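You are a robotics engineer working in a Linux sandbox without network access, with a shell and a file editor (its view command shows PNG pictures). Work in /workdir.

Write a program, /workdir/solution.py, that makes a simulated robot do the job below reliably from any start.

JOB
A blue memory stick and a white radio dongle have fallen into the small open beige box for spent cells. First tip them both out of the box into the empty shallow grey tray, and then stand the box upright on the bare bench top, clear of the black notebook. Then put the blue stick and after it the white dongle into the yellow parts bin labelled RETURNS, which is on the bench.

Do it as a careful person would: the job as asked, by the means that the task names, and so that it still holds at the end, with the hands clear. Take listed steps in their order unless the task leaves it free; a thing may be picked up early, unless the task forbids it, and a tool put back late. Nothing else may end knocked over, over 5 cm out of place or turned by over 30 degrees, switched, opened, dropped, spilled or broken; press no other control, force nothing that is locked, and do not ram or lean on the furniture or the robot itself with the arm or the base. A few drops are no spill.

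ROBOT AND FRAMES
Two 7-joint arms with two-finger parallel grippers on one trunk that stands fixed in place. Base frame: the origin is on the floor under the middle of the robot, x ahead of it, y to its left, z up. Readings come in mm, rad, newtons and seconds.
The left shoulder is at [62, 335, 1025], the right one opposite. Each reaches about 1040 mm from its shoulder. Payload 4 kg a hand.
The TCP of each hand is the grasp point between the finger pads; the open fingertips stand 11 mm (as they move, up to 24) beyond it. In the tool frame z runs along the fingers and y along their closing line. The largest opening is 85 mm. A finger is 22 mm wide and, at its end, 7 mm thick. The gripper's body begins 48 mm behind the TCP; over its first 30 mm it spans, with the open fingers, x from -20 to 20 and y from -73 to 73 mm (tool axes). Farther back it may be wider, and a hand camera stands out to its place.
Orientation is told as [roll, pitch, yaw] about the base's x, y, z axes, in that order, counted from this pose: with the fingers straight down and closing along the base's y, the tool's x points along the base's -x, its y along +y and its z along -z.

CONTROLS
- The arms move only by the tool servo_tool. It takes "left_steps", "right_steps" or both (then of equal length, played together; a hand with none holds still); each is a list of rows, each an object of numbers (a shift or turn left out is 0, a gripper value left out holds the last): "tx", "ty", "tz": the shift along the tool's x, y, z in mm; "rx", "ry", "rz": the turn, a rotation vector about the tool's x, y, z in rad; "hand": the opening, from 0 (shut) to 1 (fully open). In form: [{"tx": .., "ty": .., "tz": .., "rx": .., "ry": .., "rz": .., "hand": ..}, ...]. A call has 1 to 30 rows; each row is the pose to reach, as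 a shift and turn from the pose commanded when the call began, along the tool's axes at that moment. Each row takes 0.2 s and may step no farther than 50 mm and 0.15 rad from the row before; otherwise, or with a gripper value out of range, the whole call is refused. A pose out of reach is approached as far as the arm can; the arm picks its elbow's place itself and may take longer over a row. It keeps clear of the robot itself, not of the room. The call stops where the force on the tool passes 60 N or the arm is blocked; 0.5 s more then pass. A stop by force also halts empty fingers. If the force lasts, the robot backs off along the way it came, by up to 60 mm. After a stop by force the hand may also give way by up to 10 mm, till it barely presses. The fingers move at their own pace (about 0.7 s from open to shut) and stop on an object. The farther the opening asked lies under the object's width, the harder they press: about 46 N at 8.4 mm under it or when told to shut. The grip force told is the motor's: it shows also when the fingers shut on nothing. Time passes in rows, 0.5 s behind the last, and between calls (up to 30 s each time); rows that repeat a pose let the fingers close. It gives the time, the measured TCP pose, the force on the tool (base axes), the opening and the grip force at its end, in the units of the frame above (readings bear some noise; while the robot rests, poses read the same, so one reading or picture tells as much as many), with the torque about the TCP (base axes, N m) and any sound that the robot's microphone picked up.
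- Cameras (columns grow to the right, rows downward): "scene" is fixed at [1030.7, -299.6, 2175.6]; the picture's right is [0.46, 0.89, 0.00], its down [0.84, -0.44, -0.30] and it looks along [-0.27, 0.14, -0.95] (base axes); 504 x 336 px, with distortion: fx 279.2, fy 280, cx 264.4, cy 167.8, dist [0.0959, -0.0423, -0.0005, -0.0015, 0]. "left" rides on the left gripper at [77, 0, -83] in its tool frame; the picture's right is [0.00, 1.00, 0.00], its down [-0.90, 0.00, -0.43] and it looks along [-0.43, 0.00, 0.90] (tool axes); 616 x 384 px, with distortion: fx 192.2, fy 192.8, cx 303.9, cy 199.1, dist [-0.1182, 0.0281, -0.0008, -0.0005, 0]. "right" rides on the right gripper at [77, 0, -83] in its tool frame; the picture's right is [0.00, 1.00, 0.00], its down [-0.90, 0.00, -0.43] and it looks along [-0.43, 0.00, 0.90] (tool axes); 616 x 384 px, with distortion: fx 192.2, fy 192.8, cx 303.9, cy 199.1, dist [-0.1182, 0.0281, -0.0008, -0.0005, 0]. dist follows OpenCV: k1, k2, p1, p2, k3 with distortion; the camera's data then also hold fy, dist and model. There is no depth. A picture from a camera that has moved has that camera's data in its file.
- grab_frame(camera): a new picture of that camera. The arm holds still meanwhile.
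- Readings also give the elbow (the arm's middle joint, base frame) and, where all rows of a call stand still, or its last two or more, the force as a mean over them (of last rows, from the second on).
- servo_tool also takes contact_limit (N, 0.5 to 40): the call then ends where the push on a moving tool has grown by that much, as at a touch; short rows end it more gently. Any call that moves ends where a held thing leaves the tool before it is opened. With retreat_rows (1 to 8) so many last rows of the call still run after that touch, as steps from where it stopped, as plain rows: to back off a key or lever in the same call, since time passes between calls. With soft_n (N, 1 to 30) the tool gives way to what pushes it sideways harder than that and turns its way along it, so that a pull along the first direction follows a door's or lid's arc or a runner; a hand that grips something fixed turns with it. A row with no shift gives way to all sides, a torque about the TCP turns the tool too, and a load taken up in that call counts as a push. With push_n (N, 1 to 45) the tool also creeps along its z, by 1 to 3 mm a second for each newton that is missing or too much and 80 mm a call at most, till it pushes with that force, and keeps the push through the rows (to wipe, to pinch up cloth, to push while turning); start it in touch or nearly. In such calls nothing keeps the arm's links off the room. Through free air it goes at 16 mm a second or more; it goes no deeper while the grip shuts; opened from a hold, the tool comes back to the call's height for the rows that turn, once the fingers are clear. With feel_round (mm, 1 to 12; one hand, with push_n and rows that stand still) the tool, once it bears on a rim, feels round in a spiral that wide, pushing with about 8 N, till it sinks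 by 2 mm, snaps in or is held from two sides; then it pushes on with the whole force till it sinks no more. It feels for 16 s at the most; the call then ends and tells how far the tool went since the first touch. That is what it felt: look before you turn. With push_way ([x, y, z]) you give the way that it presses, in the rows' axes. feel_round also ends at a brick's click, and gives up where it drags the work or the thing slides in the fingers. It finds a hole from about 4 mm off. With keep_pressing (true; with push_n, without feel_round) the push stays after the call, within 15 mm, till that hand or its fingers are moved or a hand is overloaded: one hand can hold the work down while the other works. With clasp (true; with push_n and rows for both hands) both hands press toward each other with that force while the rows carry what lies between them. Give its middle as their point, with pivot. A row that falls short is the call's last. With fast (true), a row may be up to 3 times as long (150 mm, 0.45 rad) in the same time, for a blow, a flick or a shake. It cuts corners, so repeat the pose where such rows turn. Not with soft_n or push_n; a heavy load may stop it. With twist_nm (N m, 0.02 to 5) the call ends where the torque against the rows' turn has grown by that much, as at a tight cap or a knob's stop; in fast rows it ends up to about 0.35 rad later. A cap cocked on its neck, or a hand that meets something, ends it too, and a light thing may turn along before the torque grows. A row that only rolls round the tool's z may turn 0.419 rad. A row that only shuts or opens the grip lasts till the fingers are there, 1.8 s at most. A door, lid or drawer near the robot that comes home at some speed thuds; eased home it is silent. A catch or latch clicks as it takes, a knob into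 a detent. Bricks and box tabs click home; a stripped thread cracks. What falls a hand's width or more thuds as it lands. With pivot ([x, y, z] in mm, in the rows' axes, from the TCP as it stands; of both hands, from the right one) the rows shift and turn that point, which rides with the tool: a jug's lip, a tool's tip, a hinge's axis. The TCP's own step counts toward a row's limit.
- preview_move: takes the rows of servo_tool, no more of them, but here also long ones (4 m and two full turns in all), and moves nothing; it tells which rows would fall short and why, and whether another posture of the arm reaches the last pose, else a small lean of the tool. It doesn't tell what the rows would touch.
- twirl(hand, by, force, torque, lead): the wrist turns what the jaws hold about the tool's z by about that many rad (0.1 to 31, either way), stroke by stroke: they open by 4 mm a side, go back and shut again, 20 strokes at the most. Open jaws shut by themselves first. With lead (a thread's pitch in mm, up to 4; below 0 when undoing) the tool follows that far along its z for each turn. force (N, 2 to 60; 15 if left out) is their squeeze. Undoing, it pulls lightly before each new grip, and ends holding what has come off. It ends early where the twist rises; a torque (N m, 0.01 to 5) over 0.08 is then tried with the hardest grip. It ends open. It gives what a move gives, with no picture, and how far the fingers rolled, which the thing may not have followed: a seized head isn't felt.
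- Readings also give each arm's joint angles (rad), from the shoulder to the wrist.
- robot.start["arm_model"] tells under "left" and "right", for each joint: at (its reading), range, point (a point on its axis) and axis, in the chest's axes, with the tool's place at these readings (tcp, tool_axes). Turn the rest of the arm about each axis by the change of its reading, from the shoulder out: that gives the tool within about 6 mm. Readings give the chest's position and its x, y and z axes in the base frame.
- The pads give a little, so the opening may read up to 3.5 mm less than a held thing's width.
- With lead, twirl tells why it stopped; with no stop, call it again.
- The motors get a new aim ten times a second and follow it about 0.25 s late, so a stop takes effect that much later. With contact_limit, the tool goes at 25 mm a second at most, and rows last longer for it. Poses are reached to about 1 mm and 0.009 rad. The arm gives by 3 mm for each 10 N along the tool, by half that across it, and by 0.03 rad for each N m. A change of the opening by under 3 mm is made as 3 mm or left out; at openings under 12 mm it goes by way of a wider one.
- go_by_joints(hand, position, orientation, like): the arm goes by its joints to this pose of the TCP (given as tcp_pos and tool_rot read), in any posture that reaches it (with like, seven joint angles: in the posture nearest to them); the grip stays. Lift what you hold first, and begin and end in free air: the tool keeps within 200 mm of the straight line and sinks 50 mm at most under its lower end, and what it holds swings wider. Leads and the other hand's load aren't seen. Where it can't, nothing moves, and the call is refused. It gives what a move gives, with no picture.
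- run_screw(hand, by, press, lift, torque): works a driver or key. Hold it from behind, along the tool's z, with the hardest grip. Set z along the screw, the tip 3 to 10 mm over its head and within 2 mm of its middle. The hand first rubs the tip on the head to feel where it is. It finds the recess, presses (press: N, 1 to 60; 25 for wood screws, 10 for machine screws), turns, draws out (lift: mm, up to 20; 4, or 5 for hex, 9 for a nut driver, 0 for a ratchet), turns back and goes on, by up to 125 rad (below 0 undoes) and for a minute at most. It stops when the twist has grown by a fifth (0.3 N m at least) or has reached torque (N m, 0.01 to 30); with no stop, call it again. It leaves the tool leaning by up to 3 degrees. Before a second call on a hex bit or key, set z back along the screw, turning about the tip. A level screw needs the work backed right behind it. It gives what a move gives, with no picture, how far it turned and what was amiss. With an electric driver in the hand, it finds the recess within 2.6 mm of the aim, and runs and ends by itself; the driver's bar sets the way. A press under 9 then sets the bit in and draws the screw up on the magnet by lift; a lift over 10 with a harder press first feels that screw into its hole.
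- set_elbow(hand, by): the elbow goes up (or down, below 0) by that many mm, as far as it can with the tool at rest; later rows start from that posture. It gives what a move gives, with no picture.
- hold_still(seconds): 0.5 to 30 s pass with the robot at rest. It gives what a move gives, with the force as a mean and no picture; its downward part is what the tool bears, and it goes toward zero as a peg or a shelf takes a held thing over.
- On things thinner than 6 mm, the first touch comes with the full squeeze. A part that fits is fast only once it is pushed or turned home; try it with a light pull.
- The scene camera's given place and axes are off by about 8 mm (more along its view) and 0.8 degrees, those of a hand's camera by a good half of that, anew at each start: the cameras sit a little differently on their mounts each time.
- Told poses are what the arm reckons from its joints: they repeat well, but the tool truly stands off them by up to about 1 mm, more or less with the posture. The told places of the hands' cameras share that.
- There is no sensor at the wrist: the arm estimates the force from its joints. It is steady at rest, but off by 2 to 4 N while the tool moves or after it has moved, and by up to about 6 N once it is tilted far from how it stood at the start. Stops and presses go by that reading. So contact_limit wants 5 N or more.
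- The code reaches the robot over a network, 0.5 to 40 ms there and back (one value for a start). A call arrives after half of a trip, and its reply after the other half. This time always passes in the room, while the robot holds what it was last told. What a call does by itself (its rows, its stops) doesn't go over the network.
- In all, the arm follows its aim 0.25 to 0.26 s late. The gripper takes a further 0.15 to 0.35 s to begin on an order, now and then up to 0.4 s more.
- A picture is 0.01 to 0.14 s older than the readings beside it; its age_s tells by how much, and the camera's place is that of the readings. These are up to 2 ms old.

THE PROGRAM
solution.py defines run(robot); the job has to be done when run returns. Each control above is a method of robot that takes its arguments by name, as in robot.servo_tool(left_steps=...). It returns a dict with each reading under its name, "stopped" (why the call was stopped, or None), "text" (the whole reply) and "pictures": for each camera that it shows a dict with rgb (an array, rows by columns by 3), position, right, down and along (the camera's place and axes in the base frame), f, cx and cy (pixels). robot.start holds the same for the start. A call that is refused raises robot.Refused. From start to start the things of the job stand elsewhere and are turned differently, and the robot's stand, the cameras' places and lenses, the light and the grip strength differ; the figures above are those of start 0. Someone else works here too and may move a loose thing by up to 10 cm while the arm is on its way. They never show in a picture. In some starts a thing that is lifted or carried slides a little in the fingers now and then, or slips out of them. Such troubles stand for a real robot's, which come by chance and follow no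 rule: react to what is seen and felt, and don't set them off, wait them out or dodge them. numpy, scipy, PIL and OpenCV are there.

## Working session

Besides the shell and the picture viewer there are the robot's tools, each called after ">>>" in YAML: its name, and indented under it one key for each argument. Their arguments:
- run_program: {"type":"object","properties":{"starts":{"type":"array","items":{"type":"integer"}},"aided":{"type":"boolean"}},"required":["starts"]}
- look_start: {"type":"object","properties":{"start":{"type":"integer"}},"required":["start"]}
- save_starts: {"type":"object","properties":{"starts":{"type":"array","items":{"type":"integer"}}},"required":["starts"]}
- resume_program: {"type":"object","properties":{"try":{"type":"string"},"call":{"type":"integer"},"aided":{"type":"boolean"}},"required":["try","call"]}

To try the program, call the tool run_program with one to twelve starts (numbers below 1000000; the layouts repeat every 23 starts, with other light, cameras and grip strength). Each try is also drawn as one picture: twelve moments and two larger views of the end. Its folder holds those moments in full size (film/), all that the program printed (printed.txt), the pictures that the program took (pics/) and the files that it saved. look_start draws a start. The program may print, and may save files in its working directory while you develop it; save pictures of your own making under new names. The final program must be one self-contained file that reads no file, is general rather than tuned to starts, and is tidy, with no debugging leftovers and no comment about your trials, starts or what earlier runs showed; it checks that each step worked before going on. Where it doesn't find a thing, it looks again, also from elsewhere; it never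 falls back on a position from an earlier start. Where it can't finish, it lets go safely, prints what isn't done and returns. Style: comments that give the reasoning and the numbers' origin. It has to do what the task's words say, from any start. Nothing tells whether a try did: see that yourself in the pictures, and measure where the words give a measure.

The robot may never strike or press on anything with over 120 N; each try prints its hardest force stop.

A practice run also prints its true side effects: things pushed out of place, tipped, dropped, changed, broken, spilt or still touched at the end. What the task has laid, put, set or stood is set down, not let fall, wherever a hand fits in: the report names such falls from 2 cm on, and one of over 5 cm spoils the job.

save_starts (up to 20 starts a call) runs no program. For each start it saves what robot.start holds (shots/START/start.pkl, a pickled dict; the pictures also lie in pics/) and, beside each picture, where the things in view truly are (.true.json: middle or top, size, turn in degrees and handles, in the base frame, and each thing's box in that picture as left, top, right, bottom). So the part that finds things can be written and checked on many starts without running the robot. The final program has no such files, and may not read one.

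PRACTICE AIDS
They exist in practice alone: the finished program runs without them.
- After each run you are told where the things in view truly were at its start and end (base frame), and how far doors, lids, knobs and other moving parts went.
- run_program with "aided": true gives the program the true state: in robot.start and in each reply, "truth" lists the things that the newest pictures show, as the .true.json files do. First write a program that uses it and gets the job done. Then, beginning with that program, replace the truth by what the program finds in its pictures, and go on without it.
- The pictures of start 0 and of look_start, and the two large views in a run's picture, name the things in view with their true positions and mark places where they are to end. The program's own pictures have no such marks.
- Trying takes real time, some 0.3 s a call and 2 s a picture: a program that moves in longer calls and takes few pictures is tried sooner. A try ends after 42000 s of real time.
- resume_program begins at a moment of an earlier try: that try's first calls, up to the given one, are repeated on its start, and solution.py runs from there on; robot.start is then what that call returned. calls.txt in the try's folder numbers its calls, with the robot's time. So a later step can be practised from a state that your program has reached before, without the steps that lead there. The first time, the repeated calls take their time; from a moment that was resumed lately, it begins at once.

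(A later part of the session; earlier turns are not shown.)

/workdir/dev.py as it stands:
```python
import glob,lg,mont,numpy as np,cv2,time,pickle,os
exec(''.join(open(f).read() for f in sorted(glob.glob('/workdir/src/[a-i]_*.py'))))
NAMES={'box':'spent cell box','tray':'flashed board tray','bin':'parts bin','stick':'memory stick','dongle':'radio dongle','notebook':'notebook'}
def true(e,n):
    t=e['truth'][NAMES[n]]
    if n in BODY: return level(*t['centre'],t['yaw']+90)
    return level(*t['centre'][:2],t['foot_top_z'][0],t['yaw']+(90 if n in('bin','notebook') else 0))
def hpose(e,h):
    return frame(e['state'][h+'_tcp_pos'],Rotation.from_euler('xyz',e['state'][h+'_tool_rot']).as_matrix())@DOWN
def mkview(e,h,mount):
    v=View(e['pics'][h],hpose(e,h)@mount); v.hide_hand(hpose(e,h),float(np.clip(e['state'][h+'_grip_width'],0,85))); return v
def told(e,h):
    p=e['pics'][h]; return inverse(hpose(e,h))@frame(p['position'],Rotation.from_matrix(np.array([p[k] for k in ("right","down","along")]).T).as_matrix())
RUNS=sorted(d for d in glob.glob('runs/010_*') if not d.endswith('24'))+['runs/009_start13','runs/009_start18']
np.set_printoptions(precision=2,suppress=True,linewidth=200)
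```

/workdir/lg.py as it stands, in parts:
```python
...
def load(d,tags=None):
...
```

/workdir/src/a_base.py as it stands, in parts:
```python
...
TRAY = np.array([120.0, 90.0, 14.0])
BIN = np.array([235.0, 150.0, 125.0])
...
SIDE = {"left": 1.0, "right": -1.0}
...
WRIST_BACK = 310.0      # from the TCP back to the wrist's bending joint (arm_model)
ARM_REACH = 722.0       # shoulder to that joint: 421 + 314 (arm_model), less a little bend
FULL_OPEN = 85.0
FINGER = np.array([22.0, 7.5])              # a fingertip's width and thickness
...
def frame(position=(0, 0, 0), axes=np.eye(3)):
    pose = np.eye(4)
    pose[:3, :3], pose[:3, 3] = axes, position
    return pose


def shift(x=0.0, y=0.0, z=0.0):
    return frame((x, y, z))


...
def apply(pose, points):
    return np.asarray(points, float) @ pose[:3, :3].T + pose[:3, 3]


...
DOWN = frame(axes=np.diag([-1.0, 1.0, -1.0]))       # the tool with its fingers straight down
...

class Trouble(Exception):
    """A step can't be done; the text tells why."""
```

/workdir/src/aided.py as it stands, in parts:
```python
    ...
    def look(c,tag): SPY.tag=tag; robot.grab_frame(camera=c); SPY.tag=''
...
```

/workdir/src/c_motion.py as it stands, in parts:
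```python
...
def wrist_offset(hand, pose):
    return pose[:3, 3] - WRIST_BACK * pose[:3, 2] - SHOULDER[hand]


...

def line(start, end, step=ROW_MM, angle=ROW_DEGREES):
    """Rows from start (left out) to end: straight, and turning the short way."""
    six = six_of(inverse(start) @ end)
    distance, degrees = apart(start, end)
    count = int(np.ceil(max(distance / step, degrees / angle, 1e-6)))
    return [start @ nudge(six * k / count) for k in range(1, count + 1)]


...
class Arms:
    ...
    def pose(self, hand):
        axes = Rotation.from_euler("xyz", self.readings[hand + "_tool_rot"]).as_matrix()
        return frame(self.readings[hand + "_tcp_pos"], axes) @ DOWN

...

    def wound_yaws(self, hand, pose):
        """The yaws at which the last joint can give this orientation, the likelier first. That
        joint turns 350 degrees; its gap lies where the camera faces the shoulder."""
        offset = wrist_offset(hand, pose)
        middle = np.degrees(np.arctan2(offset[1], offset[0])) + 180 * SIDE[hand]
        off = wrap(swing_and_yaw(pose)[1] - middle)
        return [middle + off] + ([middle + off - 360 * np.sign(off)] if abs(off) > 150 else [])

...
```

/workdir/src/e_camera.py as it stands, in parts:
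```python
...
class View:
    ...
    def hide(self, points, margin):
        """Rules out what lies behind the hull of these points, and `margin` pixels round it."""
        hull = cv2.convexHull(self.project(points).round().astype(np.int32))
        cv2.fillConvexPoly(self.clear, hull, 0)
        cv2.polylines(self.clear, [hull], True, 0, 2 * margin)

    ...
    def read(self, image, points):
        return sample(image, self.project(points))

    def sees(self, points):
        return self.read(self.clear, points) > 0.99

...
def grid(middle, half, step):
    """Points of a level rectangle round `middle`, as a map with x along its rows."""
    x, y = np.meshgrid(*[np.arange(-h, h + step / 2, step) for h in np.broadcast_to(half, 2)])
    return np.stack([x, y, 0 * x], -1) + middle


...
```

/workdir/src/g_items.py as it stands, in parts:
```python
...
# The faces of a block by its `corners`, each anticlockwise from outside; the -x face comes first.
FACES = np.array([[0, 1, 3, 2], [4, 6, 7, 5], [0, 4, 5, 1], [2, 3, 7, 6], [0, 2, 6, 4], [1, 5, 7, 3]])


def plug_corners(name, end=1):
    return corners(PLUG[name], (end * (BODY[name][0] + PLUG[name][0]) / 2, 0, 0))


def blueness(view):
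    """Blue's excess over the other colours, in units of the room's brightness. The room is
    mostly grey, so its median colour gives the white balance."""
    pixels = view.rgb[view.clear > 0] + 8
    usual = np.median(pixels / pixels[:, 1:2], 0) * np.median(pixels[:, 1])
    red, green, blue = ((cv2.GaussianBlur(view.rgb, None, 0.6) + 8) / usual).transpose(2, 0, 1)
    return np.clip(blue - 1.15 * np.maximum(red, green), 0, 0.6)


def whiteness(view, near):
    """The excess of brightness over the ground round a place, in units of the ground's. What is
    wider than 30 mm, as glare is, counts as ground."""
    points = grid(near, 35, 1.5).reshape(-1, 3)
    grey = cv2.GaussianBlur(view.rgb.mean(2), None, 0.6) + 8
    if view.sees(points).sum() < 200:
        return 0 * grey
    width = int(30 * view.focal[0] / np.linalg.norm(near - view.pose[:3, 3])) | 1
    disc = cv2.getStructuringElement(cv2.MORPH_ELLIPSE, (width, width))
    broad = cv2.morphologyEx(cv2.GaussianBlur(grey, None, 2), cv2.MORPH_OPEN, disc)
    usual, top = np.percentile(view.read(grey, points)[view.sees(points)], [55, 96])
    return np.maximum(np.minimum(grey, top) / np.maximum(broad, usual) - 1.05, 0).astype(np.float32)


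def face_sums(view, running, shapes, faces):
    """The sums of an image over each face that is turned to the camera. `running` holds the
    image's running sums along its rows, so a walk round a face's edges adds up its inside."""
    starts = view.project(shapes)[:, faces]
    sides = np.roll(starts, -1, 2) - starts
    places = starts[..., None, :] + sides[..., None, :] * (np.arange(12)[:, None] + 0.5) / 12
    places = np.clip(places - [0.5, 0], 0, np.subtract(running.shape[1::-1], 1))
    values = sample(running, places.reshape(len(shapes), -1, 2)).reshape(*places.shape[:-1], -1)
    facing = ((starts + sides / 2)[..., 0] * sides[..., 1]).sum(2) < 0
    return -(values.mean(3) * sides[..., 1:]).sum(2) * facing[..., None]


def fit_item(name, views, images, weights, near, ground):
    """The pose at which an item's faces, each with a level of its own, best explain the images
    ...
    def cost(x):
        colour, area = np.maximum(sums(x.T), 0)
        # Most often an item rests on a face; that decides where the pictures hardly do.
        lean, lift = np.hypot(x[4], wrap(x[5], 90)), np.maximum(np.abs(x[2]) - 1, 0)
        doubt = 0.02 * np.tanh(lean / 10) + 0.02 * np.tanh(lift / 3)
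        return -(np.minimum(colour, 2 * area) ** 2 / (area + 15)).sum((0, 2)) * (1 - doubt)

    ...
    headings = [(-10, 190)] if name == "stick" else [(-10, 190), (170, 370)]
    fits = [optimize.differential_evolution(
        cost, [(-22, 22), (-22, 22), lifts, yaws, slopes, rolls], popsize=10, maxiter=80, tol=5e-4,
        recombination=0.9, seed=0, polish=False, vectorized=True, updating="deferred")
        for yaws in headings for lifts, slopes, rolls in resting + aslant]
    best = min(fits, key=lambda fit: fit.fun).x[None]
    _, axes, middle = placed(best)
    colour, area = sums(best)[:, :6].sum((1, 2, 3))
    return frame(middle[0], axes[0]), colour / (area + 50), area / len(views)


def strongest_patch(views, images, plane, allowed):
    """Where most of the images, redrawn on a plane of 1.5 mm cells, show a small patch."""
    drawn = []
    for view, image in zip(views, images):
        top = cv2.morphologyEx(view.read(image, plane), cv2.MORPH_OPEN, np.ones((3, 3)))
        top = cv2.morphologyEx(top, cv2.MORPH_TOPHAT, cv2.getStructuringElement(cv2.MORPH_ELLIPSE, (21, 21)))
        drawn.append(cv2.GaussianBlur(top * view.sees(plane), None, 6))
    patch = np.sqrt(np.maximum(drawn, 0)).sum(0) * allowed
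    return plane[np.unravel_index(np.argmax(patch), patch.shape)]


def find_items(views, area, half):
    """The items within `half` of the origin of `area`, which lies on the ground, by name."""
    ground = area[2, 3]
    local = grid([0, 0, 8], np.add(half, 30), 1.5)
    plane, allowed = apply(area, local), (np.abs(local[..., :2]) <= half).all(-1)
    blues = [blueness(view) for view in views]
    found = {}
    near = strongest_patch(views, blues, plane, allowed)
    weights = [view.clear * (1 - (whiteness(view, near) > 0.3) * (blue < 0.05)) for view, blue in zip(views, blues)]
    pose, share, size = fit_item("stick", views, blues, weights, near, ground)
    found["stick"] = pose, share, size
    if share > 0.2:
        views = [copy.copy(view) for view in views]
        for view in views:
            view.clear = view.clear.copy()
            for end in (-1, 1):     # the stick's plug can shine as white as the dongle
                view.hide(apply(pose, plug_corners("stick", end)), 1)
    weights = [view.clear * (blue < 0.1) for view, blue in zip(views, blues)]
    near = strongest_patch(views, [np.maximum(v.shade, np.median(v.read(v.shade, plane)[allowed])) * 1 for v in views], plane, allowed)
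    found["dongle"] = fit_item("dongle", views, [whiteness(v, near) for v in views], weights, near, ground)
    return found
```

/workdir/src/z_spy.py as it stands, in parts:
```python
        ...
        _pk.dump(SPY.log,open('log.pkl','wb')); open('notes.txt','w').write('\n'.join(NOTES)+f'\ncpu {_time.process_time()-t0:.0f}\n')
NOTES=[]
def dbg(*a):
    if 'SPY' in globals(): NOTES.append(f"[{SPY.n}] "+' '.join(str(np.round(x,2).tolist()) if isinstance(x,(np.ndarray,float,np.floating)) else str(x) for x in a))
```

```bash
cd /workdir && python3 - <<'E'
import re
# ---- items
s=open('src/g_items.py').read()
a=s.index('def whiteness'); b=s.index('def face_sums')
s=s[:a]+'''def paleness(view):
    """The weakest of the three colours: high on white, low on grey, blue and yellow alike."""
    return cv2.GaussianBlur(view.rgb, None, 0.6).min(2) + 8


def whiteness(view, near):
    """The excess of paleness over the ground round a place, in units of the ground's. What is
    wider than 30 mm, as glare is, counts as ground."""
    points, pale = grid(near, 35, 1.5).reshape(-1, 3), paleness(view)
    if view.sees(points).sum() < 200:
        return 0 * pale
    width = int(30 * view.focal[0] / np.linalg.norm(near - view.pose[:3, 3])) | 1
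    broad = cv2.morphologyEx(cv2.GaussianBlur(pale, None, 2), cv2.MORPH_OPEN, disc(width))
    usual, top = np.percentile(view.read(pale, points)[view.sees(points)], [55, 96]).tolist()
    return np.clip(np.minimum(pale, top) / np.maximum(broad, usual) - 1.05, 0, 2)


'''+s[b:]
s=s.replace('def blueness(view):','''def disc(width):
    return cv2.getStructuringElement(cv2.MORPH_ELLIPSE, (width, width))


def blueness(view):''')
s=s.replace("FACES = np.array([[0, 1, 3, 2], [4, 6, 7, 5], [0, 4, 5, 1], [2, 3, 7, 6], [0, 2, 6, 4], [1, 5, 7, 3]])","FACES = np.array([[0, 1, 3, 2], [4, 6, 7, 5], [0, 4, 5, 1],\n                  [2, 3, 7, 6], [0, 2, 6, 4], [1, 5, 7, 3]])")
s=s.replace("np.minimum(colour, 2 * area)","np.minimum(colour, 2 * area)").replace("    return frame(middle[0], axes[0]), colour / (area + 50), area / len(views)","    return frame(middle[0], axes[0]), colour / (area + 50)")
a=s.index('def strongest_patch')
s=s[:a]+'''def strongest_patch(views, images, plane, allowed):
    """Where most of the images, redrawn on a plane of 1.5 mm cells, show a bright patch that is
    between 4 and 30 mm wide."""
    drawn = []
    for view, image in zip(views, images):
        wide = cv2.morphologyEx(view.read(image, plane), cv2.MORPH_OPEN, np.ones((3, 3)))
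        patches = cv2.morphologyEx(wide, cv2.MORPH_TOPHAT, disc(21)) * view.sees(plane)
        drawn.append(cv2.GaussianBlur(patches, None, 6))
    votes = np.sqrt(np.maximum(drawn, 0)).sum(0) * allowed
    return plane[np.unravel_index(np.argmax(votes), votes.shape)]


def find_items(views, area, half):
    """The poses, by name, of the items within `half` of `area`, a frame on the ground."""
    local = grid([0, 0, 8], np.add(half, 30), 1.5)
    plane, allowed = apply(area, local), (np.abs(local[..., :2]) <= half).all(-1)
    views = [view for view in copy.deepcopy(views) if view.sees(plane)[allowed].any()]
    if not views:
        return {}
    found, blues = {}, [blueness(view) for view in views]

    # Either item may lie under the other, so the other's colour tells nothing about it.
    near = strongest_patch(views, blues, plane, allowed)
    weights = [view.clear * ((whiteness(view, near) < 0.3) | (blue > 0.05))
               for view, blue in zip(views, blues)]
    stick, strength = fit_item("stick", views, blues, weights, near, area[2, 3])
    dbg("stick strength", strength)
    if strength > 0.15:         # about 0.55 on the stick and 0 without it
        found["stick"] = stick
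        for view, end in itertools.product(views, (-1, 1)):
            view.hide(apply(stick, plug_corners("stick", end)), 1)      # its plug shines white

    pales = [np.log(paleness(view)) for view in views]
    pales = [np.maximum(pale, np.median(view.read(pale, plane)[allowed & view.sees(plane)]))
             for view, pale in zip(views, pales)]
    near = strongest_patch(views, pales, plane, allowed)
    whites = [whiteness(view, near) for view in views]
    weights = [view.clear * (blue < 0.1) for view, blue in zip(views, blues)]
    dongle, strength = fit_item("dongle", views, whites, weights, near, area[2, 3])
    dbg("dongle strength", strength)
    if strength > 0.25:
        found["dongle"] = dongle
    return found
'''
open('src/g_items.py','w').write(s)
s=open('dev.py').read()
if 'def dbg' not in s: open('dev.py','w').write(s+"\nNOTES=[]\ndef dbg(*a): NOTES.append(' '.join(str(np.round(x,2).tolist()) if isinstance(x,(np.ndarray,float,np.floating)) else str(x) for x in a))\n")

# ---- posture
s=open('src/a_base.py').read()
s=s.replace('''ARM_REACH = 722.0       # shoulder to that joint: 421 + 314 (arm_model), less a little bend
''','''UPPER_ARM, FOREARM = 421.0, 314.0           # on from there to the shoulder (arm_model)
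ARM_REACH = 722.0       # both together, less a little bend
''')
s=s.replace('''class Trouble(Exception):
    """A step can't be done; the text tells why."""''','''class Trouble(Exception):
    """A step can't be done; the text tells why."""


class Setback(Trouble):
    """One try at a step has failed, and another may begin with a fresh look."""''')
open('src/a_base.py','w').write(s)
s=open('src/c_motion.py').read()
s=s.replace('''def line(start,''','''def posture(hand, pose):
    """The joint angles (rad) that give this pose with the elbow at its highest."""
    offset = wrist_offset(hand, pose)
    heading = np.arctan2(offset[1], offset[0])
    cosine = (offset @ offset - UPPER_ARM ** 2 - FOREARM ** 2) / (2 * UPPER_ARM * FOREARM)
    bend = np.arccos(np.clip(cosine, -1, 1))
    lean = (np.arctan2(np.hypot(*offset[:2]), offset[2])
            - np.arctan2(FOREARM * np.sin(bend), UPPER_ARM + FOREARM * np.cos(bend)))
    wrist = Rotation.from_euler("ZY", [heading, lean + bend]).as_matrix().T @ pose[:3, :3]
    twist, roll = np.arctan2(wrist[1, 2], wrist[0, 2]), np.arctan2(-wrist[2, 1], wrist[2, 0])
    side = SIDE[hand]
    return np.array([-side * heading, lean, 0, bend, side * twist,
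                     np.arccos(np.clip(wrist[2, 2], -1, 1)), side * roll])


def leeway(hand, poses):
    """How far (rad) all joints stay from their ends (arm_model) in these poses."""
    angles = np.array([posture(hand, pose) for pose in poses])
    ends = [3.05, 2.2, 3.05, 2.53, 3.05, 2.04, 3.05]
    return min((ends - np.abs(angles)).min(), angles[:, 3].min() - 0.2)


def line(start,''',1)
s=s.replace('''    def wound_yaws(''','''    def by_joints(self, hand, goal):
        """Goes to a pose in free air and brings the elbow up, wherever it has drifted."""
        self.readings = self.robot.go_by_joints(
            hand=hand, position=goal[:3, 3].tolist(), like=posture(hand, goal).tolist(),
            orientation=Rotation.from_matrix((goal @ DOWN)[:3, :3]).as_euler("xyz").tolist())

    def wound_yaws(''',1)
open('src/c_motion.py','w').write(s)
E
cat > /tmp/it.py <<'E'
from dev import *
M=pickle.load(open('mounts.pkl','rb'))
for d in RUNS:
    L=lg.load(d,tags=['items','bin']); EE=[e for e in L if e['tag']=='items']
    sets=[('tray',EE[k:k+3]) for k in range(0,len(EE),3)]+[('bin',[e]) for e in L if e['tag']=='bin']
    for where,E in sets:
        V=[mkview(e,'right',M[d,'right']) for e in E]; T=true(E[0],where); NOTES.clear()
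        t=time.time(); F=find_items(V,T@shift(z=4),(TRAY if where=='tray' else BIN-20)[:2]/2); o=f'{d[-2:]} {where} {NOTES}'
        for n,p in F.items(): o+=f' | {n} {(p-true(E[0],n))[:3,3].round(1)}'
        print(o,f'{time.time()-t:.1f}')
    for e in L[::9]:
        if 'state' in e and d[-2:]=='23': print(posture('left',hpose(e,'left')),np.array(e['state']['left_joint angles']),posture('right',hpose(e,'right')),np.array(e['state']['right_joint angles']))
E
python3 - < /tmp/it.py
```

```text
23 tray ['stick strength 0.55', 'dongle strength 0.64'] | stick [-0.8  0.3  0.9] | dongle [-0.3  0.1 -0.4] 3.6
23 tray ['stick strength 0.0', 'dongle strength 0.56'] | dongle [-0.5 -0.1 -0.2] 2.4
23 bin ['stick strength 0.36', 'dongle strength 0.01'] | stick [-1.   1.7 12.3] 2.1
23 bin ['stick strength 0.37', 'dongle strength 0.82'] | stick [-5.2  0.9  6.7] | dongle [-0.7  0.5  0.2] 1.3
[ 0.56  0.06  0.    1.22 -0.    1.87  2.59] [ 0.47  0.06 -0.07  1.22  0.    1.86  2.6 ] [ 0.59  0.1   0.    1.17 -0.    1.87  2.55] [ 0.51  0.1  -0.07  1.17  0.01  1.87  2.56]
[-0.36  0.19  0.    1.35 -0.    1.61  2.45] [-0.08  0.2   0.38  1.35 -0.07  1.61  2.54] [ 0.65  0.61  0.    0.8  -0.    1.73 -1.96] [ 0.84  0.62  0.5   0.83 -0.29  1.75 -1.78]
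[ 0.53  0.48  0.    1.03  0.01  1.64 -1.84] [ 0.76  0.49  0.45  1.04 -0.2   1.65 -1.68] [-0.35  0.18  0.    1.35  0.    1.61  2.44] [-0.14  0.19  0.28  1.35 -0.05  1.61  2.51]
[0.47 0.31 0.   2.26 2.15 0.43 0.63] [0.49 0.31 0.06 2.26 2.2  0.4  0.59] [-0.35  0.18  0.    1.35  0.    1.61  2.44] [-0.14  0.19  0.28  1.35 -0.05  1.61  2.51]
[ 0.67  0.51  0.    1.78  1.86  0.21 -1.14] [ 1.    0.54  0.51  1.8   0.73 -0.07 -0.13] [-0.35  0.18  0.    1.35  0.    1.61  2.44] [-0.14  0.19  0.28  1.35 -0.05  1.61  2.51]
[0.07 0.34 0.   2.29 2.49 0.41 0.4 ] [ 0.02  0.35 -0.03  2.28  2.5   0.41  0.41] [-0.35  0.18  0.    1.35  0.    1.61  2.44] [-0.14  0.19  0.28  1.35 -0.05  1.61  2.51]
[-0.35  0.19  0.    1.35  0.    1.61  2.44] [-0.35  0.19  0.01  1.34  0.    1.61  2.46] [0.51 0.89 0.   0.65 0.04 1.52 2.76] [ 0.47  0.89 -0.08  0.66  0.1   1.52  2.75]
[-0.35  0.19  0.    1.35  0.    1.61  2.44] [-0.35  0.19  0.01  1.34  0.    1.61  2.46] [ 0.62  0.91  0.    0.66 -0.    1.57  1.44] [ 0.65  0.9   0.15  0.68 -0.12  1.57  1.5 ]
[-0.35  0.19  0.    1.35  0.    1.61  2.44] [-0.35  0.19  0.01  1.34  0.    1.61  2.46] [ 0.1   0.41  0.    1.69 -0.12  0.81  0.43] [ 0.4   0.43  0.45  1.7  -0.39  0.86  0.67]
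[-0.35  0.19  0.    1.35  0.    1.61  2.44] [-0.35  0.19  0.01  1.34  0.    1.61  2.46] [-0.    0.32  0.    1.22 -0.    1.6   0.45] [ 0.32  0.34  0.51  1.23 -0.16  1.62  0.61]
[-0.35  0.19  0.    1.35  0.    1.61  2.44] [-0.35  0.19  0.01  1.34  0.    1.61  2.46] [0.58 0.84 0.   0.79 0.04 1.44 2.68] [ 0.57  0.83 -0.    0.8   0.04  1.43  2.69]
[-0.35  0.19  0.    1.35  0.    1.61  2.44] [-0.35  0.19  0.01  1.34  0.    1.61  2.46] [-0.03  0.53  0.    1.08 -0.1   1.76  2.74] [-0.03  0.54  0.02  1.07 -0.11  1.76  2.77]
[-0.35  0.19  0.    1.35  0.    1.61  2.44] [-0.35  0.19  0.01  1.34  0.    1.61  2.46] [ 0.    0.53  0.    0.9  -0.    1.72  2.72] [ 0.02  0.53  0.06  0.89 -0.03  1.73  2.76]
25 tray ['stick strength 0.56', 'dongle strength 0.78'] | stick [-1.  -1.   0.2] | dongle [-0.4 -0.3 -0.3] 3.0
25 tray ['stick strength 0.0', 'dongle strength 0.68'] | dongle [-0.1 -0.1 -0.4] 2.3
25 bin ['stick strength 0.38', 'dongle strength 0.03'] | stick [-3.3  1.4  6.4] 1.3
25 bin ['stick strength 0.39', 'dongle strength 0.67'] | stick [-3.   0.2  7.1] | dongle [ 0.2  2.2 11.1] 1.4
28 tray ['stick strength 0.55', 'dongle strength 0.77'] | stick [ 0.9 -0.2 -0.3] | dongle [ 0.8 -0.6 -0.5] 3.5
28 tray ['stick strength 0.55', 'dongle strength 0.75'] | stick [ 0.8 -0.2 -0.4] | dongle [ 1.  -0.  -0.9] 3.6
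28 bin ['stick strength 0.0', 'dongle strength 0.04'] 1.3
28 bin ['stick strength 0.0', 'dongle strength 0.06'] 1.1
31 tray ['stick strength 0.56', 'dongle strength 0.59'] | stick [ 0.4  0.6 -0.3] | dongle [ 0.6  0.5 -0.6] 3.1
31 tray ['stick strength 0.0', 'dongle strength 0.53'] | dongle [-0.   0.  -0.2] 2.3
31 bin ['stick strength 0.37', 'dongle strength 0.03'] | stick [-0.2  2.2  7.2] 2.1
31 bin ['stick strength 0.39', 'dongle strength 0.6'] | stick [-0.8 -0.2 11.5] | dongle [-2.1 -1.4 13.6] 1.3
32 tray ['stick strength 0.54', 'dongle strength 0.51'] | stick [ 0.6 -0.8 -0. ] | dongle [ 0.2 -0.8 -0.3] 3.6
32 tray ['stick strength 0.0', 'dongle strength 0.45'] | dongle [-0.1  0.5 -0.1] 2.5
32 bin ['stick strength 0.37', 'dongle strength 0.07'] | stick [-2.  -1.   9.8] 1.8
32 bin ['stick strength 0.36', 'dongle strength 0.08'] | stick [-1.8  2.2  7.6] 1.7
34 tray ['stick strength 0.52', 'dongle strength 0.82'] | stick [-0.4  0.8  0.1] | dongle [-0.5  1.8  0.6] 2.9
34 tray ['stick strength 0.0', 'dongle strength 0.78'] | dongle [-0.3  0.9 -0.2] 2.3
34 bin ['stick strength 0.46', 'dongle strength 0.06'] | stick [-0.4  1.6 -0.9] 2.2
34 bin ['stick strength 0.41', 'dongle strength 0.7'] | stick [-1.8  1.  -0.8] | dongle [-0.7  3.5  9.6] 1.3
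13 tray ['stick strength 0.55', 'dongle strength 0.85'] | stick [-1.2  1.1 -0.5] | dongle [-1.1  1.4 -0.3] 3.5
13 tray ['stick strength 0.55', 'dongle strength 0.82'] | stick [-1.5  1.4 -0.4] | dongle [-1.2  1.7 -0.1] 3.4
13 bin ['stick strength 0.0', 'dongle strength 0.03'] 1.3
13 bin ['stick strength 0.0', 'dongle strength 0.65'] | dongle [-1.3 -2.2 12.9] 1.0
18 tray ['stick strength 0.54', 'dongle strength 0.85'] | stick [ 0.6  0.1 -1.5] | dongle [ 0.4 -0.3 -0.4] 3.0
18 tray ['stick strength 0.0', 'dongle strength 0.63'] | dongle [ 1.1 -0.   0.1] 2.4
18 bin ['stick strength 0.35', 'dongle strength 0.11'] | stick [-0.8  5.6  6.6] 1.2
18 bin ['stick strength 0.33', 'dongle strength 0.46'] | stick [-2.7  1.8  9.8] | dongle [ 6.5 -3.8 13. ] 1.5
```

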